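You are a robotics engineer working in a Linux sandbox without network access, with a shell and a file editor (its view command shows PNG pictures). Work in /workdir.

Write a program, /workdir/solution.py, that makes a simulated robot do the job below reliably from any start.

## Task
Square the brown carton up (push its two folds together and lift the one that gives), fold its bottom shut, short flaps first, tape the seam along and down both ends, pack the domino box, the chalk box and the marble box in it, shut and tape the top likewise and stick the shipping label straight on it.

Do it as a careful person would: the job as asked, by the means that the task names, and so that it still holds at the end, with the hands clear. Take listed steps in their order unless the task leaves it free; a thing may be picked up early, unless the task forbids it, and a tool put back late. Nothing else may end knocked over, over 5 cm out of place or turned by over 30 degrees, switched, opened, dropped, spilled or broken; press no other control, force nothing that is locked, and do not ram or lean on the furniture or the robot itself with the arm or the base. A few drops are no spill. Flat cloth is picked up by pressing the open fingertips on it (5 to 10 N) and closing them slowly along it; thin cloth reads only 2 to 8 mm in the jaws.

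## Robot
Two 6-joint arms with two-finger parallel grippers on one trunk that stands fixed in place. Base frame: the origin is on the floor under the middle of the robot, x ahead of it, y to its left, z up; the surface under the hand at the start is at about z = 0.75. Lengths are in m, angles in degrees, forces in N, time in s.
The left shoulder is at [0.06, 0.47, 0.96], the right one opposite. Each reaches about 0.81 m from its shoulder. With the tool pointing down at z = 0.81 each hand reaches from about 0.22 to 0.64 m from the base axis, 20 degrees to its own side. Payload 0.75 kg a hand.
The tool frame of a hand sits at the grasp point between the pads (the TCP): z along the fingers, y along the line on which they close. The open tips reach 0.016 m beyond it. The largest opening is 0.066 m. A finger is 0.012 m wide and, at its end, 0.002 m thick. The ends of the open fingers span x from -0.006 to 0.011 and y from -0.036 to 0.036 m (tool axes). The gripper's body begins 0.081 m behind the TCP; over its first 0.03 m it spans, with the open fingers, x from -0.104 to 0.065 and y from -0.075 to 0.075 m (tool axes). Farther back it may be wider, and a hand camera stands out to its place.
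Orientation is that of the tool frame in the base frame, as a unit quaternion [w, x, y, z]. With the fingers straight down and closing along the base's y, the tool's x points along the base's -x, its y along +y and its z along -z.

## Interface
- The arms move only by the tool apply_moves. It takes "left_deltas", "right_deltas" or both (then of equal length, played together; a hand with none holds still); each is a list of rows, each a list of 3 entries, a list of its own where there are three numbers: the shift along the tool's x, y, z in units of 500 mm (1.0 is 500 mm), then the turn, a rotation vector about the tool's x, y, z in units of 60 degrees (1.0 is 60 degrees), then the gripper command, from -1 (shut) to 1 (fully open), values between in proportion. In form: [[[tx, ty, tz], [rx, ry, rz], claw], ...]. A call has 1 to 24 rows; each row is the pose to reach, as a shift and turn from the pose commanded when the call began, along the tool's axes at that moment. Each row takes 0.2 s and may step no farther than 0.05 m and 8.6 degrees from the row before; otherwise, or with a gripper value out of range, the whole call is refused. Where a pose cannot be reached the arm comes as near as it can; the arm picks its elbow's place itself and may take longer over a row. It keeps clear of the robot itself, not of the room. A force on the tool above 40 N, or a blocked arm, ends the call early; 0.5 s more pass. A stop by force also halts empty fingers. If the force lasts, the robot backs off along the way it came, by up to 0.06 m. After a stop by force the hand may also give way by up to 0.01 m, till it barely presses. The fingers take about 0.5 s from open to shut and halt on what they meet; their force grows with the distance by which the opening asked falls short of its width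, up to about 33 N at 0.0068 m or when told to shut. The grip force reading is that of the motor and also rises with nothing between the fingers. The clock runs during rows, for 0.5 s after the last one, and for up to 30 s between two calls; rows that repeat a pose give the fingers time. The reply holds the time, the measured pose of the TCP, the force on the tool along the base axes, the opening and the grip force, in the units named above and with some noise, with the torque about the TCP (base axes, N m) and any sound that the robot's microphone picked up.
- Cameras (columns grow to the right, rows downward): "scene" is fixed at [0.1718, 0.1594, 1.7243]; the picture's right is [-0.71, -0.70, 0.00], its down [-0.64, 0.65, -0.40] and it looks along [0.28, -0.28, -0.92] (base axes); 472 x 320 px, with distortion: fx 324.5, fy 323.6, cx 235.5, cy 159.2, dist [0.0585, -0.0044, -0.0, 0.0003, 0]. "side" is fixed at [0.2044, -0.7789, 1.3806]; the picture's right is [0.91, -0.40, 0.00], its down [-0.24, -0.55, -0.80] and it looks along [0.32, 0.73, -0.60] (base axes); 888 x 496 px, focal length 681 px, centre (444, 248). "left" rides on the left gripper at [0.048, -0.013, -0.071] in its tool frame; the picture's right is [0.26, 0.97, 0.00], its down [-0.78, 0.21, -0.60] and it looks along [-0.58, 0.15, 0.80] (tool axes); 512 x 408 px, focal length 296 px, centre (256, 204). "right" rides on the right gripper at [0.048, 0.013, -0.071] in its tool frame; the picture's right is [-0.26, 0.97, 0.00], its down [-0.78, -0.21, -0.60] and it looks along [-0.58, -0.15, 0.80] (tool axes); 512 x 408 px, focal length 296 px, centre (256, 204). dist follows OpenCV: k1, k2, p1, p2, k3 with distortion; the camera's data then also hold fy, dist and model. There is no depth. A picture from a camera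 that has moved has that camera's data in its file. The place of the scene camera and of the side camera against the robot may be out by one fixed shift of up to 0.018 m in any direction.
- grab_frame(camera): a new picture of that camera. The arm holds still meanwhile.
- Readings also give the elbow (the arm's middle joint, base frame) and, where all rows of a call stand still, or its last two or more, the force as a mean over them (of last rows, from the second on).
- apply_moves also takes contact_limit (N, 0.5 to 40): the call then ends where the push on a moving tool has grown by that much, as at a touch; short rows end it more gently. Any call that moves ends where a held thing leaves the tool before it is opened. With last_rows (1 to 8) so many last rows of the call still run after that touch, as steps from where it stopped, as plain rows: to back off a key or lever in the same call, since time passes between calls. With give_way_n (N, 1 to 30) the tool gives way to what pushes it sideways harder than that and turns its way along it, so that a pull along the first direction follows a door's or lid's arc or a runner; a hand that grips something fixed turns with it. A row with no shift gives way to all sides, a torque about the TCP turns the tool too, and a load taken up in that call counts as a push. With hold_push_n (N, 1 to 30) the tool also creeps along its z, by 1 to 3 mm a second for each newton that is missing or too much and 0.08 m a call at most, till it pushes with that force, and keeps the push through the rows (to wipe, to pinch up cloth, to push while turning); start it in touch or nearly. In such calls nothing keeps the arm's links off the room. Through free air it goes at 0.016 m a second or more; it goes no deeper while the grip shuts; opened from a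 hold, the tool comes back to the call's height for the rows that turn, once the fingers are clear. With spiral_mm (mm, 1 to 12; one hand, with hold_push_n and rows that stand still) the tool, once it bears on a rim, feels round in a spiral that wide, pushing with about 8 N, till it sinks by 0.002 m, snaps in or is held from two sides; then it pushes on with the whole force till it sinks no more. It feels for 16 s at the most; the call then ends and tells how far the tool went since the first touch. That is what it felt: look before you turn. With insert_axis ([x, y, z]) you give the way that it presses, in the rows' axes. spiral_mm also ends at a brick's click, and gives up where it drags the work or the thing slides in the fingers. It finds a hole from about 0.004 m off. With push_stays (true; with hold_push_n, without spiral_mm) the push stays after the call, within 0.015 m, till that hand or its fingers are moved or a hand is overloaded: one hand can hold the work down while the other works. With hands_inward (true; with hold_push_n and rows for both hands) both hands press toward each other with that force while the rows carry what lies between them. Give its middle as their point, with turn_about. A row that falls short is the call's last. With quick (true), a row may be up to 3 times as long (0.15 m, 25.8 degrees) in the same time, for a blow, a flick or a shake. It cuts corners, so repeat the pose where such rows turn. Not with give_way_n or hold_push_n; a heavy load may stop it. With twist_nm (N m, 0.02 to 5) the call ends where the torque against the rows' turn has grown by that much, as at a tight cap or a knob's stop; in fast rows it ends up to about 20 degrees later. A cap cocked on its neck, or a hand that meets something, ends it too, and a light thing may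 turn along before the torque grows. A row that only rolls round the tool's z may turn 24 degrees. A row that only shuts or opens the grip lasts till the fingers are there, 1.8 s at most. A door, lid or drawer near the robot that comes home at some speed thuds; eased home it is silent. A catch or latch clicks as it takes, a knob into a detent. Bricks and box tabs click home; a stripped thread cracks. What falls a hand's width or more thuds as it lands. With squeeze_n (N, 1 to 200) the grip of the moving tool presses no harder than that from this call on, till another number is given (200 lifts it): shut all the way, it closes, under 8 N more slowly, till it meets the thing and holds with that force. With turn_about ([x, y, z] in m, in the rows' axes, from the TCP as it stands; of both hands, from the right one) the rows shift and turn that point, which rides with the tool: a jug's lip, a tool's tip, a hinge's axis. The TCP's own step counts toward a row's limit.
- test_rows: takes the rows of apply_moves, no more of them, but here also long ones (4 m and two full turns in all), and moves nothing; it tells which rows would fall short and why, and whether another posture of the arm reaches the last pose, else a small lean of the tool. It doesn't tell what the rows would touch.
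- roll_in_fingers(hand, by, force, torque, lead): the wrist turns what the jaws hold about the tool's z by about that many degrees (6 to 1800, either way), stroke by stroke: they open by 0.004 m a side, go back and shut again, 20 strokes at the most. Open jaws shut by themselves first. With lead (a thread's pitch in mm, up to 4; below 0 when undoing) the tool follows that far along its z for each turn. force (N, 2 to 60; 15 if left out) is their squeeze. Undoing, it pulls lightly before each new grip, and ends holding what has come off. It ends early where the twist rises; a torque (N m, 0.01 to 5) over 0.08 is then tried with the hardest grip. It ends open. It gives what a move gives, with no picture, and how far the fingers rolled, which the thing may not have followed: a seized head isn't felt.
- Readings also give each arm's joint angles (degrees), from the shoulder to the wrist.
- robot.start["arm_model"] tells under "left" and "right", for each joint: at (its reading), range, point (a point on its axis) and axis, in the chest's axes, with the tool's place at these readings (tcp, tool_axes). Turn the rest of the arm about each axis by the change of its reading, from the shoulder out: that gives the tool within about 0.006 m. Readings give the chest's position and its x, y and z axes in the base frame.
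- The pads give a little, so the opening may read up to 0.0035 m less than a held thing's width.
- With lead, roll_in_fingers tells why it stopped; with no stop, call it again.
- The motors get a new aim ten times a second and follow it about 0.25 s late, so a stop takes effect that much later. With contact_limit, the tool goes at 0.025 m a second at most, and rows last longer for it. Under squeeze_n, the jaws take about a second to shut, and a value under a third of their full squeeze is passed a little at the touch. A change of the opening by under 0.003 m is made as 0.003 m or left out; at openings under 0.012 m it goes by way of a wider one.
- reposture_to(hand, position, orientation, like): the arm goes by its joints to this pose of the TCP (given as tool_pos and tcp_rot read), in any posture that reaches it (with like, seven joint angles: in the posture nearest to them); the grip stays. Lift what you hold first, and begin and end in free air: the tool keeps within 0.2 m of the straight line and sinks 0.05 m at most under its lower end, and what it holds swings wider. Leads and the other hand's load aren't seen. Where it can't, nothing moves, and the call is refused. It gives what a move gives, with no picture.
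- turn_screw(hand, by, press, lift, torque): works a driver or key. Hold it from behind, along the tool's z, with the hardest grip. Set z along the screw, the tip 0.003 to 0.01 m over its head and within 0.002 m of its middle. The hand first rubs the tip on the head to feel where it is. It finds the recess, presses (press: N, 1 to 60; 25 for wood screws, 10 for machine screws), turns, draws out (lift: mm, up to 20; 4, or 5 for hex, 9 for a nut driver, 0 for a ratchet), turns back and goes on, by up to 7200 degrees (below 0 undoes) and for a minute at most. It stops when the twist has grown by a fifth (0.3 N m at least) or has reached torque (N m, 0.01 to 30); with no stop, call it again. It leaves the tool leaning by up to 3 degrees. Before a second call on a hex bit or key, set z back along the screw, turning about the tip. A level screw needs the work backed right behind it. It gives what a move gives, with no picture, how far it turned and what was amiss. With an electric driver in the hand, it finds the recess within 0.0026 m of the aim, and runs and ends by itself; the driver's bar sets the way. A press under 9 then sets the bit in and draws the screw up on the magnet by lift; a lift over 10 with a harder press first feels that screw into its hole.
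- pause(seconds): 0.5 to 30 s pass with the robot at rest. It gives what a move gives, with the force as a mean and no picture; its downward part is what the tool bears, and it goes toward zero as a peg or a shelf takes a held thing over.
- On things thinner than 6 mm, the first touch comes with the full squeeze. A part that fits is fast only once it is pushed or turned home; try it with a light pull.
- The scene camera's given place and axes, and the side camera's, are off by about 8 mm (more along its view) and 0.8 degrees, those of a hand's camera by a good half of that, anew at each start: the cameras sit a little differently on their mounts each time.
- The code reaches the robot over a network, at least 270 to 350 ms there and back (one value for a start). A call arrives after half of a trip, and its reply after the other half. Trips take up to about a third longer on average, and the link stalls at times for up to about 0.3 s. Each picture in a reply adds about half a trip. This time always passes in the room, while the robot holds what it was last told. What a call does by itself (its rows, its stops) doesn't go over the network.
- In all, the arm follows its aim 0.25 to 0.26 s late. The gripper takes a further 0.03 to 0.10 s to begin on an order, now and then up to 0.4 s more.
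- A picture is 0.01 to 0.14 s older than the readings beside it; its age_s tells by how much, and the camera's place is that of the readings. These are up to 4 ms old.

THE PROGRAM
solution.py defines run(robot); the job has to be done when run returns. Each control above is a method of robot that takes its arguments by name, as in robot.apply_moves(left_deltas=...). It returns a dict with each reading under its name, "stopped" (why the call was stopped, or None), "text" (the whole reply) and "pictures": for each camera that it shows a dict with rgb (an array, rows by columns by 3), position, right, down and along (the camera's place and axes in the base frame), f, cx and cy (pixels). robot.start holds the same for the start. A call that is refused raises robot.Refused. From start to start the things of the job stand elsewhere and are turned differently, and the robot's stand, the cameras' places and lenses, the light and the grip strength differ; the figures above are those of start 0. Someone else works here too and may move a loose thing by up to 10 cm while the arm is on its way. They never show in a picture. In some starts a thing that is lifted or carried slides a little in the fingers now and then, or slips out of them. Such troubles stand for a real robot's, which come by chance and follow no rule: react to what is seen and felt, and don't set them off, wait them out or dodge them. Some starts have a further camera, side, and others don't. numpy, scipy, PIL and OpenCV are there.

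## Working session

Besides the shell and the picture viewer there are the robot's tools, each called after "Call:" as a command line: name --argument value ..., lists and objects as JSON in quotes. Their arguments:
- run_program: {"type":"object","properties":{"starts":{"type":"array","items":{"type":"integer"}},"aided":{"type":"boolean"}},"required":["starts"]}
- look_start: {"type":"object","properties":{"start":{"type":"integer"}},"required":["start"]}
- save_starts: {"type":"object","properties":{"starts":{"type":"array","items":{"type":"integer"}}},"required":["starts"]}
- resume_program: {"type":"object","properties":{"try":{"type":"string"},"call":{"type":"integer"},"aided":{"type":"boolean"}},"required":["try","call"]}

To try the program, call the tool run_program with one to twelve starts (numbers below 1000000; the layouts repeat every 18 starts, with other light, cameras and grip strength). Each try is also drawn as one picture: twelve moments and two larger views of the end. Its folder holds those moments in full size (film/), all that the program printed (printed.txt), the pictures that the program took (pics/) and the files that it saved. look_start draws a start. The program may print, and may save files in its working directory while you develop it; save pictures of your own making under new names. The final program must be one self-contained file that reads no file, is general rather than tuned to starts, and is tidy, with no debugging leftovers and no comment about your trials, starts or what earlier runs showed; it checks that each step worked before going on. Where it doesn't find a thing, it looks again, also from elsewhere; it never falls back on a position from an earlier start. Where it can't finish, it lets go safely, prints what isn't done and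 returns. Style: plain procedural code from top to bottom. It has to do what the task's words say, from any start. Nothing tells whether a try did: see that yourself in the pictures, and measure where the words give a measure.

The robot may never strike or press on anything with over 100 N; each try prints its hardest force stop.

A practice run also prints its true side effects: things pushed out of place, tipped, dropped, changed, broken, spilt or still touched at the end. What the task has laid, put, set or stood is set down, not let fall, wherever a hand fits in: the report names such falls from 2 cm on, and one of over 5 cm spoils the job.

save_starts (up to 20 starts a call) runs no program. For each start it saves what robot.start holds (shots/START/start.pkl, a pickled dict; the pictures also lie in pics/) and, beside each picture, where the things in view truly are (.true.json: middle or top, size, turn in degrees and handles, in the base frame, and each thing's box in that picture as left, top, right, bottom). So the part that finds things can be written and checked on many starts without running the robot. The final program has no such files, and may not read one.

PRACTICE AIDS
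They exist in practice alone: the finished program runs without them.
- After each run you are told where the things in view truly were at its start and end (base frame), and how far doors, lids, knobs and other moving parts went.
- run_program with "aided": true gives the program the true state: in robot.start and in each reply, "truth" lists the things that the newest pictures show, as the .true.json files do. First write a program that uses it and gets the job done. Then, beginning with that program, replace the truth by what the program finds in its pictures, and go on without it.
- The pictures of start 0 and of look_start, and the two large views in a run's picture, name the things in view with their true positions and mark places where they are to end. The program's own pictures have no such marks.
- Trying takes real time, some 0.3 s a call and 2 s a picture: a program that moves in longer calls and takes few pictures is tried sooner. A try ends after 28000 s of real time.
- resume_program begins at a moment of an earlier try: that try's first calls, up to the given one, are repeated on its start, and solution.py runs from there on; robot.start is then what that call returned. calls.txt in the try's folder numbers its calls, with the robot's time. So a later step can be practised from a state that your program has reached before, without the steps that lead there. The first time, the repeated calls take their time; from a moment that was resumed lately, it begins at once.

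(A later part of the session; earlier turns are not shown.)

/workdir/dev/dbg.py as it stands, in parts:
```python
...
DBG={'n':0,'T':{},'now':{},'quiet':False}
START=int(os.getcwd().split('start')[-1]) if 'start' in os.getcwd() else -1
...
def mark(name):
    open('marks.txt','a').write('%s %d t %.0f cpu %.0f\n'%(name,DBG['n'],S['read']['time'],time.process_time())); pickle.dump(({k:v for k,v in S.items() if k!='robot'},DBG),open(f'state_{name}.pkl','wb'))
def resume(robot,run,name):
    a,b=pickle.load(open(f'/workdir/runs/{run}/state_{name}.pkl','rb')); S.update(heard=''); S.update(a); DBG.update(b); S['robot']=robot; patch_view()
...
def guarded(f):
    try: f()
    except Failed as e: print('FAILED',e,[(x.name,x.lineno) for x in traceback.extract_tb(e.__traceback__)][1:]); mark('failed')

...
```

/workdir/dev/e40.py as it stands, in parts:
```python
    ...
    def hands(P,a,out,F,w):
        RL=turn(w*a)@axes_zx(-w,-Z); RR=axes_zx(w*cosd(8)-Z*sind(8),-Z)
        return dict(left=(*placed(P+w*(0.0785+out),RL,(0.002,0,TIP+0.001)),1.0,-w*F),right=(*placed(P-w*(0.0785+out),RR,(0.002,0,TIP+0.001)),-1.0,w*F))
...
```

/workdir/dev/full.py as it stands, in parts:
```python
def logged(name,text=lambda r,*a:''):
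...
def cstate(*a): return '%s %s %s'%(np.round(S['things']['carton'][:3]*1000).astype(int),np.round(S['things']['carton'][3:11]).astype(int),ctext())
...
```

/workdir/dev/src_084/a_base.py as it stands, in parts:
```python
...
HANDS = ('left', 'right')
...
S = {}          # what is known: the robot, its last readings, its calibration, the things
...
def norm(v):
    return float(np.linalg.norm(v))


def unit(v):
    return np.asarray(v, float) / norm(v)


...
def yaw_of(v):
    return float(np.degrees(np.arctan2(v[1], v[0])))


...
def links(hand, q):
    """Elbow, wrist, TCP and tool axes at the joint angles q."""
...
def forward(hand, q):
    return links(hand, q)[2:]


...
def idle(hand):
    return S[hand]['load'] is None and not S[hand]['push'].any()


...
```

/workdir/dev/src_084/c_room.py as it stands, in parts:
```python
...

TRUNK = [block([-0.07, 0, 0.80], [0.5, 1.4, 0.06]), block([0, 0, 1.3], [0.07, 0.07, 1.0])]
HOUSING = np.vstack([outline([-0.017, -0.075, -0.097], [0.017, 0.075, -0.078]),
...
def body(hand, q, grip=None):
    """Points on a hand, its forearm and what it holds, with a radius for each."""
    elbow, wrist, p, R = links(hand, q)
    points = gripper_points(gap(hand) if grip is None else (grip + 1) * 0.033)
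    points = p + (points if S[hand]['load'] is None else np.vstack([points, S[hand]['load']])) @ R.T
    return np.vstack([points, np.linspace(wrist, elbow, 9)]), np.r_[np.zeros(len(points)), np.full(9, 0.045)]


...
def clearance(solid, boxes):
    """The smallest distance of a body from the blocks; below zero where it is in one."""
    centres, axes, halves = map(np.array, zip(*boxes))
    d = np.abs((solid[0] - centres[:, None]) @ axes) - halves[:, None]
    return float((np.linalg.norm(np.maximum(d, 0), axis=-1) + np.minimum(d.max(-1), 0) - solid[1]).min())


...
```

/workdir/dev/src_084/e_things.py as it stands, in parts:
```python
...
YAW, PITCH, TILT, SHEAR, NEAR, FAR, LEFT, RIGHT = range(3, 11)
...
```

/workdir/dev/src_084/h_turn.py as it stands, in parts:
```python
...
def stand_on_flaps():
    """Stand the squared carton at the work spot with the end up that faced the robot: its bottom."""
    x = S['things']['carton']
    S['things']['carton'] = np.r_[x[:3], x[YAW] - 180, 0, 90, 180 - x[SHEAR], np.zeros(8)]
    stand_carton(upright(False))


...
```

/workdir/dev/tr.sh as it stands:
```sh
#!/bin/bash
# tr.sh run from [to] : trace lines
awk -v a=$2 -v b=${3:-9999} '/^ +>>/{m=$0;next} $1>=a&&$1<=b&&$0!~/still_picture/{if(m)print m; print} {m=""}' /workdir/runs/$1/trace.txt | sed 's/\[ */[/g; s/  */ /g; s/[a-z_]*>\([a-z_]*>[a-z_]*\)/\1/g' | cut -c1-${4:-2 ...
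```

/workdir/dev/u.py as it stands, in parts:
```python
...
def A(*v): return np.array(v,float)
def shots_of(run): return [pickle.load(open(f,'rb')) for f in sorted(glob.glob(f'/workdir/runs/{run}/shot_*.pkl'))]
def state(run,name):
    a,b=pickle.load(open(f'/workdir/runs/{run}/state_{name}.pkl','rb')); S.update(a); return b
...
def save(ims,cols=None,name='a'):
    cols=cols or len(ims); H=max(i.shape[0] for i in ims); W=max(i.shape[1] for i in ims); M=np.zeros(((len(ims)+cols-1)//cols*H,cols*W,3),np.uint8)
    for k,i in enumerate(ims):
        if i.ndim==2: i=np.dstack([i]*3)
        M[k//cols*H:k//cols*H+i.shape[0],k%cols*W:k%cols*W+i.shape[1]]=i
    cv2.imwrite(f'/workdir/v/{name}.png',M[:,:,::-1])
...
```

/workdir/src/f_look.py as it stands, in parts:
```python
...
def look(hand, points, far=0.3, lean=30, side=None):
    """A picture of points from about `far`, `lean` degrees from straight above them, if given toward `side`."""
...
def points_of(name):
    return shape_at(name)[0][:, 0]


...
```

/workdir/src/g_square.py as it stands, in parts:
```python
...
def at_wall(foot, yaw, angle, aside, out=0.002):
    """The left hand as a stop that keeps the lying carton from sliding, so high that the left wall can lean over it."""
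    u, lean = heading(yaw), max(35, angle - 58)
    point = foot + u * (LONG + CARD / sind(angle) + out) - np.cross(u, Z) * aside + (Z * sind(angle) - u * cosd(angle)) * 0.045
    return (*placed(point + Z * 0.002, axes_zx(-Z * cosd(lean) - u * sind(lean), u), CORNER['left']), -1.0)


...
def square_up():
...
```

```bash
cd /workdir && cat dev/mocks.py; head -20 dev/e60.py; cat dev/mk.sh; tail -12 dev/e56.py
```

```text
DRY=True
def still_there(name,hands): return True
_gap=gap
def gap(h):
    st=str(traceback.extract_stack())
    if S[h]['grip']>-1 or sys._getframe(1).f_code.co_name in('body','situated'): return _gap(h)
    if 'pick_box' in st or 'set_box' in st:
        f=sys._getframe()
        while f.f_code.co_name not in('pick_box','set_box'): f=f.f_back
        return ITEMS[f.f_locals['name']][1]
    return 0.02 if 'gun' not in S['things'] else 0.003
if 'flare_flaps' in globals():
    _flare=flare_flaps
    def flare_flaps(): _flare(); note_flaps(left=-25,right=-25)
    _set_box=set_box
    def set_box(h,name,grasp,way): say('      ',h,name,np.round(way[-1],3),'lean %.0f'%np.degrees(np.arccos(-grasp[1][2,2])),'camera %.0f'%grasp[1][0,0]); _set_box(h,name,grasp,way)
    _pick=pick_box
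    def pick_box(h,name,*a): IGNORE.add(name); return _pick(h,name,*a)
def seen_grasp(h,name,g): return g
def see_label(*a): return A(0.001,0.003,2)
def taped(): return True
def see_gun(*a): pass
def stages():
    DBG['worst']={}
    say('   ',S['things']['carton'][:4],flat_spot()[:4])
    global come_to_folds
    if not hasattr(come_to_folds,'o'):
        o=come_to_folds
        def come_to_folds(*a): r=o(*a); say('   ',r); return r
        come_to_folds.o=1
    square_up(); stand_on_flaps(); say('   ',{k:(round(v[0]),v[1]) for k,v in DBG['worst'].items()})
#!/bin/bash
# mk.sh experiment.py : solution.py = src + dbg + experiment
cd /workdir; cat $(ls src/[a-z]*.py) dev/dbg.py dev/$1 > solution.py; python -m py_compile solution.py
        globals()[step.__name__]()
    for h in HANDS: park(h)
    print('DONE')
logged('slide_flat',lambda r,g:'%s %s'%(np.round(g[:4],3),cstate()))
def _wrap(step):
    def g():
        try: globals()[step.__name__]()
        except Exception as e:
            print('FAILED',repr(e),[(x.name,x.lineno) for x in traceback.extract_tb(e.__traceback__) if x.name!='g'],DBG['n']); mark('failed'); raise
    return g
STEPS=[(n,_wrap(s)) for n,s in STEPS]
DBG['quiet']=True
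```

```bash
cd /workdir && cat >> dev/mocks.py <<'E'
def folds_give(*a): return True
_see=see_carton
def see_carton(hands=HANDS,*a,**k):
    _see([h for h in hands if idle(h)])
    if S['things']['carton'][TILT]>45:
        s=look(hands[-1],points_of('carton')[::6],0.36,60,-X); p,R=forward('right',S['right']['aim']); c=p+R@S['right']['mount'][0]; d=c-S['things']['carton'][:3]
        say('      end view: slant %.0f azimuth %.0f dist %.2f'%(np.degrees(np.arccos(unit(d)[2])),yaw_of(d),norm(d)),np.round(S['right']['aim']))
E
sed -i 's/flat_spot()\[:4\]/flat_spot(0.8)[:4]/' dev/e60.py; echo "$(cat dev/all.txt) 084_start9:survey1 084_start13:survey1 084_start17:survey1" > dev/all.txt; time python dev/dry.py e60.py $(cat dev/all.txt) 2>&1 | cut -c1-260
```

```text
009_start0
    [ 0.3978 -0.1815  0.7567 59.1523] [ 0.395  -0.1815  0.7567 90.    ]
    (array([ 0.395 , -0.1815,  0.7567]), (0, 0, 36))
    (array([ 0.42  , -0.1928,  0.7507]), (0, 16, 0))
      end view: slant 64 azimuth -180 dist 0.36 [ 97.  12. 118. -44.  95.  38.]
      end view: slant 64 azimuth -180 dist 0.36 [112.   6. 150. -86.  83. -86.]
    {'lim': (13, 'open_carton:167'), 'l:chalk box': (12, 'slide_flat:104'), 'l:label': (16, 'slide_flat:103'), 'l:domino box': (13, 'slide_flat:104'), 'r:trunk': (19, 'carry_carton:60')}
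    ok, robot time 138 cpu 6
009_start1
    [ 0.3634 -0.0871  0.7546 90.0019] [ 0.3634 -0.0871  0.7546 90.0019]
    (array([ 0.42  , -0.1235,  0.7486]), (0, 16, 0))
      end view: slant 64 azimuth -180 dist 0.36 [ 104.    3.  147.  -93.   69. -112.]
      end view: slant 64 azimuth -180 dist 0.36 [ 103.    5.  142.  -93.   68. -115.]
    {'r:gun': (17, 'come_to_folds:74'), 'l:chalk box': (24, 'come_to_folds:74'), 'lim': (20, 'look:24'), 'l:label': (12, 'leave_wall:139'), 'r:trunk': (17, 'carry_carton:60')}
    ok, robot time 134 cpu 5
060_start2
    [ 0.4241 -0.2042  0.7603 74.9174] [ 0.42   -0.1942  0.7603 90.    ]
    (array([ 0.42  , -0.1942,  0.7603]), (0, 0, 24))
    (array([ 0.42  , -0.1991,  0.7543]), (0, 16, 0))
      end view: slant 64 azimuth -180 dist 0.36 [ 95.  11. 118. -45.  94.  36.]
      end view: slant 64 azimuth -180 dist 0.36 [ 108.   -6.  156.  -90.   71. -111.]
    {'lim': (10, 'slide_flat:102'), 'l:chalk box': (9, 'open_carton:170'), 'l:label': (25, 'come_to_folds:74'), 'r:trunk': (20, 'reach_for:148')}
    ok, robot time 141 cpu 7
060_start3
    [ 0.4222 -0.1381  0.7576 81.1553] [ 0.4222 -0.1381  0.7576 81.1553]
    (array([ 0.42  , -0.149 ,  0.7516]), (0, 16, 0))
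      end view: slant 64 azimuth -180 dist 0.36 [ 105.   -1.  151.  -92.   69. -112.]
      end view: slant 64 azimuth -180 dist 0.36 [ 104.    1.  147.  -93.   68. -114.]
    {'lim': (10, 'look:24'), 'l:domino box': (6, 'open_carton:170'), 'l:chalk box': (18, 'open_carton:167'), 'r:trunk': (20, 'carry_carton:60')}
    ok, robot time 131 cpu 5
060_start4
    [ 0.4277 -0.1984  0.7598 58.9188] [ 0.42   -0.1884  0.7598 90.    ]
    (array([ 0.42  , -0.1884,  0.7598]), (0, 0, 36))
    (array([ 0.42  , -0.1962,  0.7538]), (0, 16, 0))
      end view: slant 64 azimuth -180 dist 0.36 [ 96.  11. 118. -45.  95.  36.]
      end view: slant 64 azimuth -180 dist 0.36 [ 109.   -5.  155.  -88.   71. -113.]
    {'lim': (9, 'come_to_folds:74'), 'l:domino box': (11, 'open_carton:167'), 'l:chalk box': (19, 'slide_flat:104'), 'r:trunk': (20, 'reach_for:148')}
    ok, robot time 135 cpu 7
060_start5
    [  0.5255  -0.2361   0.7584 120.5027] [ 0.3911 -0.2461  0.7584 90.    ]
    (array([ 0.3911, -0.2461,  0.7584]), (0, 20, 0))
    (array([ 0.4111, -0.25  ,  0.7524]), (0.035, 16, 0))
      end view: slant 64 azimuth -180 dist 0.36 [ 99.   4. 130. -42.  94.  41.]
      end view: slant 64 azimuth -180 dist 0.36 [100.  11. 125. -45.  98.  30.]
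    {'lim': (6, 'overbend:205'), 'l:domino box': (6, 'open_carton:170'), 'r:trunk': (20, 'carry_carton:60')}
    ok, robot time 132 cpu 5
060_start6
    [ 0.4498 -0.132   0.758  94.9278] [ 0.4498 -0.132   0.758  94.9278]
    (array([ 0.42 , -0.146,  0.752]), (0, 16, 0))
      end view: slant 64 azimuth -180 dist 0.36 [ 104.   -1.  152.  -93.   69. -111.]
      end view: slant 64 azimuth -180 dist 0.36 [ 103.    2.  147.  -94.   68. -113.]
    {'lim': (19, 'look:24'), 'r:trunk': (21, 'carry_carton:60')}
    ok, robot time 126 cpu 4
009_start7
    [ 0.4691 -0.149   0.7577 90.1446] [ 0.42   -0.169   0.7577 90.    ]
    (array([ 0.42  , -0.169 ,  0.7577]), (0, 0, 12))
    (array([ 0.42  , -0.1865,  0.7517]), (0, 16, 0))
      end view: slant 64 azimuth -180 dist 0.36 [ 108.   -5.  159.  -91.   71. -108.]
      end view: slant 64 azimuth -180 dist 0.36 [ 103.  -10.  154.  -90.   61. -132.]
    {'lim': (14, 'slide_flat:102'), 'l:chalk box': (21, 'come_to_folds:74'), 'r:trunk': (20, 'carry_carton:60')}
    ok, robot time 139 cpu 5
060_start8
    [ 0.463  -0.1123  0.7568 73.4198] [ 0.463  -0.1123  0.7568 73.4198]
    (array([ 0.42  , -0.1361,  0.7508]), (0, 17, 12))
      end view: slant 64 azimuth -180 dist 0.36 [ 104.    0.  150.  -93.   69. -112.]
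      end view: slant 64 azimuth -180 dist 0.36 [ 103.    3.  145.  -93.   68. -114.]
    {'lim': (17, 'come_to_folds:74'), 'r:trunk': (19, 'carry_carton:60')}
    ok, robot time 133 cpu 5
084_start9
    [ 0.3961 -0.1857  0.7574 74.2734] [ 0.37   -0.1657  0.7574 90.    ]
    (array([ 0.37  , -0.1657,  0.7574]), (0.02, 0, 12))
    (array([ 0.42  , -0.1848,  0.7514]), (0.02, 16, 0))
      end view: slant 64 azimuth -180 dist 0.36 [ 108.   -7.  159.  -91.   71. -110.]
      end view: slant 64 azimuth -180 dist 0.36 [ 106.   -5.  154.  -92.   70. -112.]
    {'lim': (15, 'slide_flat:102'), 'l:label': (5, 'leave_wall:139'), 'r:gun': (18, 'come_to_folds:74'), 'l:chalk box': (17, 'come_to_folds:74'), 'r:trunk': (20, 'carry_carton:60')}
    ok, robot time 143 cpu 5
084_start13
    [  0.419   -0.2155   0.7556 105.1221] [  0.419   -0.2155   0.7556 105.1221]
    (array([ 0.39  , -0.2377,  0.7496]), (0.035, 16, 0))
      end view: slant 64 azimuth -180 dist 0.36 [101.   7. 126. -40.  95.  42.]
      end view: slant 64 azimuth -180 dist 0.36 [102.  13. 121. -43.  99.  30.]
    {'l:domino box': (4, 'open_carton:170'), 'lim': (9, 'overbend:205'), 'l:chalk box': (8, 'open_carton:170'), 'r:trunk': (13, 'carry:374')}
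    ok, robot time 108 cpu 5
084_start17
    [ 0.3413 -0.2732  0.7552 97.3594] [ 0.37   -0.2532  0.7552 90.    ]
    (array([ 0.37  , -0.2532,  0.7552]), (0, 12, 12))
    (array([ 0.39  , -0.2536,  0.7492]), (0.02, 16, 0))
      end view: slant 64 azimuth -180 dist 0.36 [102.   6. 129. -39.  94.  43.]
      end view: slant 64 azimuth -180 dist 0.36 [101.   9. 124. -40.  96.  42.]
    {'lim': (9, 'overbend:205'), 'r:gun': (21, 'come_to_folds:74'), 'l:domino box': (23, 'slide_flat:104'), 'l:chalk box': (13, 'open_carton:170'), 'l:label': (11, 'leave_wall:139'), 'r:trunk': (12, 'carry:374')}
    ok, robot time 127 cpu 5
real	1m6.716s
user	1m6.305s
sys	0m0.152s
```

```bash
cd /workdir && grep -h "would meet" runs/*/trace.txt | sed 's/.*would meet/would meet/' | cut -c1-200 | sort | uniq -c | sort -rn | head -30; python - <<'E'
import pickle,glob,numpy as np
qs=[]
for f in glob.glob('/workdir/runs/0[78]*/shot_*.pkl'):
    s=pickle.load(open(f,'rb'))
    if s['q'][2]>143: qs.append((s['hand'],tuple(np.round(s['q']).astype(int).tolist())))
for q in sorted(set(qs),key=lambda q:-q[1][2])[:25]: print(q)
E
```

```text
      1 would meet the robot's body; short by 0.007 m and 2.0 degrees)"] [[33, 39, 71, 62, 80, -30], [91, 17, 158, -117, 81, -93]]
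      1 would meet the robot's body; short by 0.006 m and 2.0 degrees)"] [[33, 39, 71, 62, 80, -30], [91, 17, 158, -117, 81, -93]]
      1 would meet the robot's body; short by 0.004 m and 0.0 degrees)"] [[25, -25, 125, 0, 75, 20], [94, 22, 139, -89, 82, 72]]
('right', (91, 17, 159, -118, 79, -95))
('right', (76, 2, 151, 9, -61, -35))
('right', (86, 4, 150, 21, -64, -69))
('right', (11, -43, 149, 57, 30, 126))
('right', (11, -43, 149, 59, 30, 124))
('right', (10, -43, 149, 59, 31, 125))
('right', (89, 0, 148, 24, -59, -67))
('right', (9, -42, 148, 60, 31, 123))
('right', (13, -42, 148, 57, 29, 127))
```

```bash
cd /workdir && python - <<'E'
exec(open('/workdir/dev/u.py').read())
state('084_start13','survey1')
for q in ([91,17,158,-117,81,-93],[94,22,139,-89,82,72],[108,-7,159,-91,71,-110],[104,1,147,-93,68,-114]):
    q=A(*q); b=body('right',q,1.0); print(q,[round(clearance(b,[t])*1000) for t in TRUNK],[np.round(v*1000) for v in links('right',q)[:3]])
E
```

```text
[  91.   17.  158. -117.   81.  -93.] [11, 173] [array([  57., -325., 1229.]), array([  57., -299.,  930.]), array([ 231., -204.,  907.])]
[ 94.  22. 139. -89.  82.  72.] [11, 80] [array([  48., -302., 1216.]), array([  41., -205.,  932.]), array([ 238., -185.,  905.])]
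[ 108.   -7.  159.  -91.   71. -110.] [62, 166] [array([  53., -448., 1265.]), array([   9., -314., 1000.]), array([ 179., -224.,  944.])]
[ 104.    1.  147.  -93.   68. -114.] [66, 105] [array([  44., -407., 1259.]), array([   6., -252., 1004.]), array([ 174., -161.,  946.])]
```

```bash
cd /workdir && sed -i 's/TRUNK = \[block(\[-0.07, 0, 0.80\], \[0.5, 1.4, 0.06\])/TRUNK = [block([-0.07, 0, 0.80], [0.52, 1.4, 0.08])/' src/c_room.py && sed -i 's/(Z \* sind(angle) - u \* cosd(angle)) \* 0.045/(Z * sind(angle) - u * cosd(angle)) * 0.062/; s/-aim(.left.)\[1\]\[:, 2\] \* 0.06)/-aim('"'left'"')[1][:, 2] * 0.045)/' src/g_square.py && grep -n "0.062\|0.045)" src/g_square.py && time python dev/dry.py e60.py $(cat dev/all.txt) 2>&1 | grep -v "end view\|array" | cut -c1-260
```

```text
133:    point = foot + u * (LONG + CARD / sind(angle) + out) - np.cross(u, Z) * aside + (Z * sind(angle) - u * cosd(angle)) * 0.062
138:    back = shifted(aim('left'), -aim('left')[1][:, 2] * 0.045)
009_start0
    [ 0.3978 -0.1815  0.7567 59.1523] [ 0.395  -0.1815  0.7567 90.    ]
    {'lim': (13, 'open_carton:167'), 'l:chalk box': (12, 'slide_flat:104'), 'l:label': (16, 'slide_flat:103'), 'l:domino box': (13, 'slide_flat:104'), 'r:trunk': (9, 'carry_carton:60')}
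    ok, robot time 136 cpu 5
009_start1
    [ 0.3634 -0.0871  0.7546 90.0019] [ 0.3634 -0.0871  0.7546 90.0019]
    {'r:gun': (17, 'come_to_folds:74'), 'l:chalk box': (24, 'come_to_folds:74'), 'lim': (20, 'look:24'), 'l:label': (18, 'leave_wall:139'), 'r:trunk': (7, 'carry_carton:60')}
    ok, robot time 134 cpu 5
060_start2
    [ 0.4241 -0.2042  0.7603 74.9174] [ 0.42   -0.1942  0.7603 90.    ]
    {'lim': (10, 'slide_flat:102'), 'l:chalk box': (9, 'open_carton:170'), 'l:label': (25, 'come_to_folds:74'), 'r:trunk': (12, 'carry_carton:60')}
    ok, robot time 140 cpu 5
060_start3
    [ 0.4222 -0.1381  0.7576 81.1553] [ 0.4222 -0.1381  0.7576 81.1553]
    {'lim': (10, 'look:24'), 'l:domino box': (6, 'open_carton:170'), 'l:chalk box': (18, 'open_carton:167'), 'r:trunk': (9, 'carry_carton:60')}
    ok, robot time 131 cpu 5
060_start4
    [ 0.4277 -0.1984  0.7598 58.9188] [ 0.42   -0.1884  0.7598 90.    ]
    {'lim': (9, 'come_to_folds:74'), 'l:domino box': (11, 'open_carton:167'), 'l:chalk box': (19, 'slide_flat:104'), 'r:trunk': (12, 'carry_carton:60')}
    ok, robot time 133 cpu 6
060_start5
    [  0.5255  -0.2361   0.7584 120.5027] [ 0.3911 -0.2461  0.7584 90.    ]
    {'lim': (5, 'overbend:205'), 'l:domino box': (6, 'open_carton:170'), 'r:trunk': (8, 'carry_carton:60')}
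    ok, robot time 132 cpu 5
060_start6
    [ 0.4498 -0.132   0.758  94.9278] [ 0.4498 -0.132   0.758  94.9278]
    {'lim': (19, 'look:24'), 'r:trunk': (10, 'carry_carton:60')}
    ok, robot time 127 cpu 4
009_start7
    [ 0.4691 -0.149   0.7577 90.1446] [ 0.42   -0.169   0.7577 90.    ]
    {'lim': (14, 'slide_flat:102'), 'l:chalk box': (21, 'come_to_folds:74'), 'r:trunk': (10, 'carry_carton:60')}
    ok, robot time 143 cpu 6
060_start8
    [ 0.463  -0.1123  0.7568 73.4198] [ 0.463  -0.1123  0.7568 73.4198]
    {'lim': (17, 'come_to_folds:74'), 'r:trunk': (8, 'carry_carton:60')}
    ok, robot time 133 cpu 5
084_start9
    [ 0.3961 -0.1857  0.7574 74.2734] [ 0.37   -0.1657  0.7574 90.    ]
    {'lim': (12, 'reach_for:148'), 'l:label': (13, 'leave_wall:139'), 'r:gun': (18, 'come_to_folds:74'), 'l:chalk box': (17, 'come_to_folds:74'), 'r:trunk': (9, 'carry_carton:60')}
    ok, robot time 146 cpu 10
084_start13
    [  0.419   -0.2155   0.7556 105.1221] [  0.419   -0.2155   0.7556 105.1221]
    {'l:domino box': (4, 'open_carton:170'), 'lim': (13, 'overbend:205'), 'l:chalk box': (8, 'open_carton:170'), 'r:trunk': (0, 'carry:374')}
    ok, robot time 108 cpu 5
084_start17
    [ 0.3413 -0.2732  0.7552 97.3594] [ 0.37   -0.2532  0.7552 90.    ]
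    {'lim': (9, 'overbend:205'), 'r:gun': (21, 'come_to_folds:74'), 'l:domino box': (23, 'slide_flat:104'), 'l:chalk box': (13, 'open_carton:170'), 'l:label': (18, 'leave_wall:139'), 'r:trunk': (0, 'carry:374')}
    ok, robot time 127 cpu 5
real	1m6.695s
user	1m6.252s
sys	0m0.123s
```

```bash
cd /workdir && sed -n 165,172p src/g_square.py | cut -c1-120; cat dev/full.py > dev/e65.py; cat >> dev/e65.py <<'E'
logged('see_carton',cstate)
def part(): square_up(); stand_on_flaps(); print(cstate())
def run(robot):
    resume(robot,'084_start%d'%START,'survey1'); DBG['quiet']=True; guarded(part)
E
bash dev/mk.sh e65.py; head -1 runs/084_start5/marks.txt runs/084_start13/marks.txt
```

```text
    elif not folds_give(x, plan, min(20 + tries, 23)):
        return leave_folds(x[YAW])
    if not sweep(lambda angle: opening(x, angle, plan, force=14 - 8 * ramp(angle, 35, 80)), max(28, x[SHEAR]), 84, 3, ho
        return leave_folds(x[YAW])
    S['things']['carton'] = lying(plan[0], 90, 72)
    shift('left', Y * 0.006 + Z * 0.008, step=0.004)
    move(left=at_wall(plan[0], 90, 84, plan[1][0]), step=0.008, hold=1)
    sweep(lambda angle: dict(bent(angle), left=at_wall(plan[0], 90, angle, plan[1][0])), 84, 108, 3, hold=1)
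==> runs/084_start5/marks.txt <==
survey1 41 t 82 cpu 27

==> runs/084_start13/marks.txt <==
survey1 38 t 52 cpu 21
```

```bash
cd /workdir && sed -i "s/shift('left', Y \* 0.006 + Z \* 0.008, step=0.004)/shift('left', Y * 0.002 + Z * 0.012, step=0.004)/" src/g_square.py && bash dev/mk.sh e65.py
```

```text
(no output)
```

Call:
resume_program --try "084_start13" --call 38 --aided true

```text
start 13: the program ran to its end; ended at 230 s after 73 calls; force stops 0; side effects: none; picture: runs/085_start13/film.png
truly, at the start (base frame, m): brown carton middle [0.401, -0.146, 0.752], turned -75.0 degrees; domino box middle [0.317, 0.08, 0.773], turned -92.0 degrees; brown carton inside top [0.358, -0.157, 0.828], turned -75.0 degrees; chalk box middle [0.407, 0.057, 0.77], turned -85.0 degrees; marble box middle [0.409, 0.168, 0.778], turned -81.0 degrees; shipping label middle [0.532, 0.086, 0.831], turned -89.0 degrees; black packing board middle [0.431, 0.118, 0.753], turned -89.0 degrees; label feeder middle [0.558, 0.086, 0.793], turned -89.0 degrees; brown carton left bottom flap middle [0.31, -0.133, 0.758], turned to 0.0 degrees (shut 90.0, open 0.0); brown carton front bottom flap middle [0.315, -0.168, 0.752], turned to 0.0 degrees (shut 90.0, open 0.0); brown carton left wall middle [0.392, -0.112, 0.758], turned to 2.0 degrees (shut 90.0, open 0.0); brown carton back bottom flap middle [0.352, -0.313, 0.761], turned to 0.0 degrees (shut 90.0, open 0.0); brown carton left top flap middle [0.474, -0.091, 0.758], turned to 0.0 degrees (shut 90.0, open 0.0); brown carton back wall middle [0.438, -0.291, 0.761], turned to 178.0 degrees (shut 90.0, open 0.0); brown carton right bottom flap middle [0.365, -0.346, 0.754], turned to -0.0 degrees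 (shut 90.0, open 0.0); brown carton front top flap middle [0.487, -0.124, 0.752], turned to 0.0 degrees (shut 90.0, open 0.0)
truly, at the end (base frame, m): brown carton middle [0.434, -0.093, 0.876], turned 157.0 degrees; domino box middle [0.317, 0.08, 0.773], turned -92.0 degrees; brown carton inside top [0.405, -0.164, 0.921], turned 157.0 degrees; chalk box middle [0.407, 0.057, 0.77], turned -85.0 degrees; marble box middle [0.409, 0.168, 0.778], turned -81.0 degrees; shipping label middle [0.532, 0.086, 0.831], turned -89.0 degrees; brown carton right bottom flap middle [0.303, -0.122, 0.961], turned to 0.4 degrees (shut 90.0, open 0.0); brown carton back bottom flap middle [0.377, -0.236, 0.965], turned to 0.3 degrees (shut 90.0, open 0.0); brown carton front bottom flap middle [0.434, -0.093, 0.965], turned to 0.3 degrees (shut 90.0, open 0.0); brown carton left bottom flap middle [0.509, -0.208, 0.961], turned to 0.0 degrees (shut 90.0, open 0.0); brown carton right wall middle [0.302, -0.122, 0.876], turned to 90.8 degrees (shut 90.0, open 0.0); brown carton back wall middle [0.377, -0.236, 0.876], turned to 89.2 degrees (shut 90.0, open 0.0); brown carton left wall middle [0.509, -0.208, 0.876], turned to 90.8 degrees (shut 90.0, open 0.0); brown carton right top flap middle [0.302, -0.122, 0.792], turned to -0.0 degrees (shut 90.0, open 0.0); brown carton front top flap middle [0.434, -0.094, 0.788], turned to 0.6 degrees (shut 90.0, open 0.0); brown carton back top flap middle [0.377, -0.236, 0.788], turned to -0.3 degrees (shut 90.0, open 0.0)
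truly, parts that move: brown carton left bottom flap turns from 90 (shut) to 0 (open) degrees: 0 at the start, 0 to 0 on the way, 0 at the end; brown carton front bottom flap turns from 90 (shut) to 0 (open) degrees: 0 at the start, 0 to 0.4 on the way, 0.3 at the end; brown carton left wall turns from 90 (shut) to 0 (open) degrees: 2 at the start, 2 to 135 on the way, 90.8 at the end; brown carton back bottom flap turns from 90 (shut) to 0 (open) degrees: 0 at the start, -1.5 to 0.3 on the way, 0.3 at the end; brown carton left top flap turns from 90 (shut) to 0 (open) degrees: 0 at the start, 0 to 0 on the way, -0 at the end; brown carton back wall turns from 90 (shut) to 0 (open) degrees: 178 at the start, 45 to 178 on the way, 89.2 at the end; brown carton right bottom flap turns from 90 (shut) to 0 (open) degrees: -0 at the start, -0 to 0.4 on the way, 0.4 at the end; brown carton front top flap turns from 90 (shut) to 0 (open) degrees: 0 at the start, 0 to 0.6 on the way, 0.6 at the end
[ 400 -161  880] [-22   0   0  89   3  -2  -1   1] C[ 405 -165  876] y-22.5 up[  0 -90   0] th91
```

```bash
cd /workdir && cat runs/085_start13/log.txt | cut -c1-200; bash dev/tr.sh 085_start13 46 95 230 | grep -v travel; python - <<'E'
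exec(open('/workdir/dev/u.py').read())
state('085_start13','square_up1'); sh=shots_of('085_start13'); print([s['n'] for s in sh])
ends=[s for s in sh if s['R'][2,2]>-0.6][:2]
save([s['rgb'] for s in ends],2)
E
```

```text
55 folds_give (True, (0.035, 16, 0), 20)
64 open_carton [ 390 -261  824] [90  0 90 72  0  0  0  0] C[ 395 -249  826] y-88.2 up[ 0  0 90] th75 
74 see_carton [ 392 -247  827] [92  0 90 76  0  0  0  0] C[ 394 -249  826] y-88.2 up[ 0  0 90] th75 
86 overbend [ 390 -228  828] [93  0 90 90  0  0  0  0] C[ 391 -232  829] y-88.9 up[ 0  0 90] th93 
95 see_carton [ 386 -230  828] [92  0 90 93  0  0  0  0] C[ 391 -232  829] y-88.9 up[ 0  0 90] th93 
95 square_up [ 386 -230  828] [92  0 90 93  0  0  0  0] C[ 391 -232  829] y-88.9 up[ 0  0 90] th93 
111 see_carton [ 400 -161  880] [-22   0   0  89   3  -2  -1   1] C[ 405 -165  876] y-22.5 up[  0 -90   0] th91 
111 stand_carton [ 400 -161  880] [-22   0   0  89   3  -2  -1   1] C[ 405 -165  876] y-22.5 up[  0 -90   0] th91 
111 stand_on_flaps [ 400 -161  880] [-22   0   0  89   3  -2  -1   1] C[ 405 -165  876] y-22.5 up[  0 -90   0] th91 
46 t=68 part>gsquare_up>gopen_carton>come_to_folds L [329 -34 769] e[-2 2 2] F[-2 6 20] g0.0 R [435 -423 769] e[1 1 0] F[2 0 4] g30.1 | C[420 -219 756] y-75.5 up[0 0 90] th2 
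47 t=71 part>gsquare_up>gopen_carton>gfolds_give><>spare L [333 -37 769] e[2 -1 2] F[-1 6 11] g0.0 R [429 -410 773] e[0 -4 1] F[5 -5 -4] g30.1 | C[418 -215 756] y-74.4 up[0 0 90] th2 
48 t=72 part>gsquare_up>gopen_carton>gfolds_give><>spare L [333 -37 769] e[2 -1 2] F[-3 10 13] g0.0 R [429 -409 777] e[0 -4 1] F[7 -9 -4] g30.1 | C[418 -215 758] y-74.4 up[-1 0 89] th2 
49 t=74 part>gsquare_up>gopen_carton>gfolds_give><>spare L [333 -37 769] e[2 -1 3] F[-4 14 10] g0.0 R [428 -409 781] e[-1 -4 0] F[6 -11 -4] g30.1 | C[417 -215 760] y-74.8 up[-1 0 89] th2 
50 t=75 part>gsquare_up>gopen_carton>gfolds_give><>spare L [333 -37 769] e[2 -1 3] F[-6 18 12] g0.0 R [428 -409 784] e[-1 -5 1] F[7 -17 -3] g30.1 | C[417 -215 762] y-74.7 up[-2 0 88] th2 
51 t=76 part>gsquare_up>gopen_carton>gfolds_give><>spare L [333 -37 769] e[2 -1 2] F[-6 22 13] g0.0 R [428 -409 787] e[0 -4 1] F[6 -20 -4] g30.1 | C[417 -215 763] y-74.4 up[-2 0 88] th2 
52 t=79 part>gsquare_up>gopen_carton>gfolds_give>spare L [334 -37 770] e[3 -3 4] F[-3 18 4] g0.0 R [430 -409 788] e[2 -5 1] F[9 -23 0] g30.4 | C[419 -216 764] y-74.2 up[0 0 90] th8 
53 t=81 part>gsquare_up>gopen_carton>gfolds_give><>spare L [334 -37 770] e[4 -3 3] F[-10 26 8] g0.0 R [431 -405 807] e[4 -5 2] F[4 -19 -3] g30.1 | C[420 -214 774] y-74.0 up[0 1 89] th15 
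54 t=84 part>gsquare_up>gopen_carton>gfolds_give><>spare L [334 -38 770] e[3 -3 3] F[-8 21 4] g0.0 R [429 -399 825] e[3 -4 4] F[4 -16 0] g30.1 | C[419 -211 783] y-74.1 up[0 0 90] th23 
55 t=86 part>gsquare_up>gopen_carton>gfolds_give><>spare L [333 -38 769] e[3 -2 1] F[-10 24 2] g0.0 R [428 -392 841] e[3 -3 5] F[3 -16 2] g30.1 | C[418 -207 791] y-73.9 up[0 0 90] th30 
56 t=91 part>gsquare_up>gopen_carton>sweep L [355 -114 769] e[0 -2 0] F[4 -1 0] g0.0 R [356 -369 918] e[1 3 1] F[-7 -8 13] g29.7 | C[394 -247 832] y-87.8 up[2 0 88] th86 
57 t=93 part>gsquare_up>gopen_carton>shift L [355 -110 784] e[0 0 3] F[5 -9 -5] g0.0 | C[394 -244 828] y-87.8 up[0 0 90] th85 
58 t=95 part>gsquare_up>g>open_carton L [357 -116 830] e[2 1 5] F[-6 11 1] g0.0 | C[394 -244 828] y-87.8 up[0 0 90] th85 
59 t=98 part>gsquare_up>gopen_carton>sweep L [357 -87 817] e[2 2 -1] F[6 -5 -4] g0.0 R [352 -303 907] e[-3 6 -3] F[-4 -4 8] g29.7 | C[392 -211 824] y-87.9 up[0 0 90] th110 
60 t=100 part>gsquare_up>gopen_carton>leave_wall L [356 -15 979] e[1 -1 2] F[-1 0 -2] g0.0 | C[392 -210 824] y-87.8 up[0 0 90] th110 
61 t=102 part>gsquare_up>gopen_carton>sweep R [351 -271 889] e[-4 6 -6] F[-5 -5 2] g30.1 | C[392 -194 815] y-87.8 up[0 0 90] th124 
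62 t=107 part>gsquare_up>g>open_carton | C[392 -193 815] y-87.7 up[0 0 90] th124 
63 t=111 part>gsquare_up>gopen_carton>sweep R [355 -441 909] e[0 2 0] F[6 3 -1] g30.1 | C[395 -249 826] y-88.2 up[0 0 90] th75 
64 t=112 part>gsquare_up>gopen_carton>shift R [355 -442 978] e[0 0 -1] F[-1 -1 -4] g30.1 | C[395 -249 826] y-88.2 up[0 0 90] th75 
79 t=151 part>gsquare_up>g>overbend L [383 -106 822] e[-1 1 -1] F[-7 9 2] g0.0 R [400 -376 921] e[2 -1 2] F[2 0 2] g39.9 | C[394 -249 826] y-88.2 up[0 0 90] th75 
80 t=152 part>gsquare_up>g>overbend L [383 -114 821] e[-1 1 -2] F[-8 11 0] g0.0 R [400 -369 913] e[2 0 2] F[2 -2 8] g39.9 | C[395 -249 826] y-88.2 up[0 0 90] th75 
81 t=155 part>gsquare_up>goverbend>sweep L [383 -80 823] e[1 0 3] F[6 -8 -4] g0.0 R [395 -286 910] e[0 3 0] F[-2 -1 6] g40.6 | C[392 -208 825] y-88.4 up[0 0 90] th108 
82 t=157 part>gsquare_up>goverbend>leave_wall L [379 -6 980] e[0 0 0] F[-1 0 -3] g0.0 | C[392 -207 825] y-88.4 up[0 0 90] th109 
83 t=160 part>gsquare_up>goverbend>sweep R [395 -231 873] e[3 -3 7] F[-8 -10 21] g39.9 | C[394 -177 806] y-88.7 up[0 0 90] th135 
84 t=169 part>gsquare_up>g>overbend | C[395 -176 806] y-88.7 up[0 0 90] th135 
85 t=172 part>gsquare_up>goverbend>sweep R [397 -340 922] e[0 0 0] F[7 1 -2] g39.9 | C[391 -232 828] y-88.9 up[0 0 90] th93 
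86 t=174 part>gsquare_up>goverbend>shift R [398 -342 981] e[1 -2 0] F[0 0 -3] g39.9 | C[391 -232 829] y-88.9 up[0 0 90] th93 
[42, 44, 67, 70, 74, 77, 89, 92, 95, 98, 108, 111]
```

View /workdir/v/a.png

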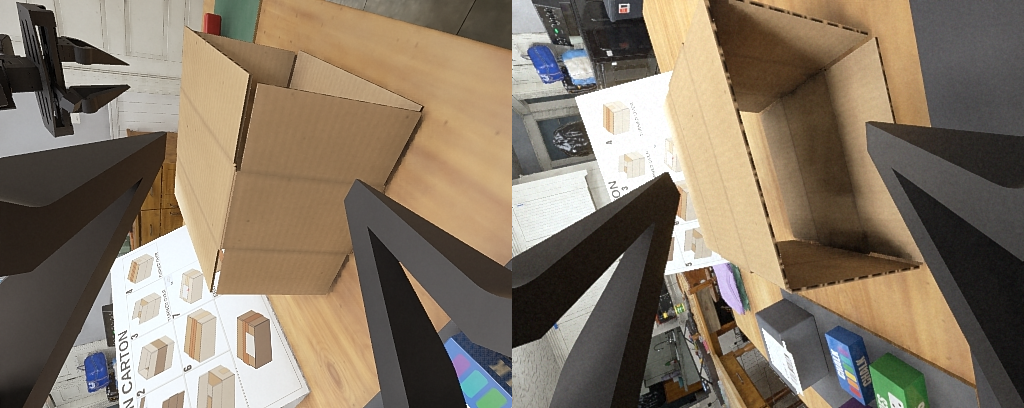

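```bash
cd /workdir && cat dev/full.py > dev/e56.py && cat >> dev/e56.py <<'E'
logged('see_carton',cstate)
def _wrap(step):
    def g():
        try: globals()[step.__name__]()
        except Exception as e:
            print('FAILED',repr(e),[(x.name,x.lineno) for x in traceback.extract_tb(e.__traceback__) if x.name!='g'],DBG['n']); mark('failed'); raise
    return g
STEPS=[(n,_wrap(s)) for n,s in STEPS]
DBG['quiet']=True
E
bash dev/mk.sh e56.py
```

```text
(no output)
```

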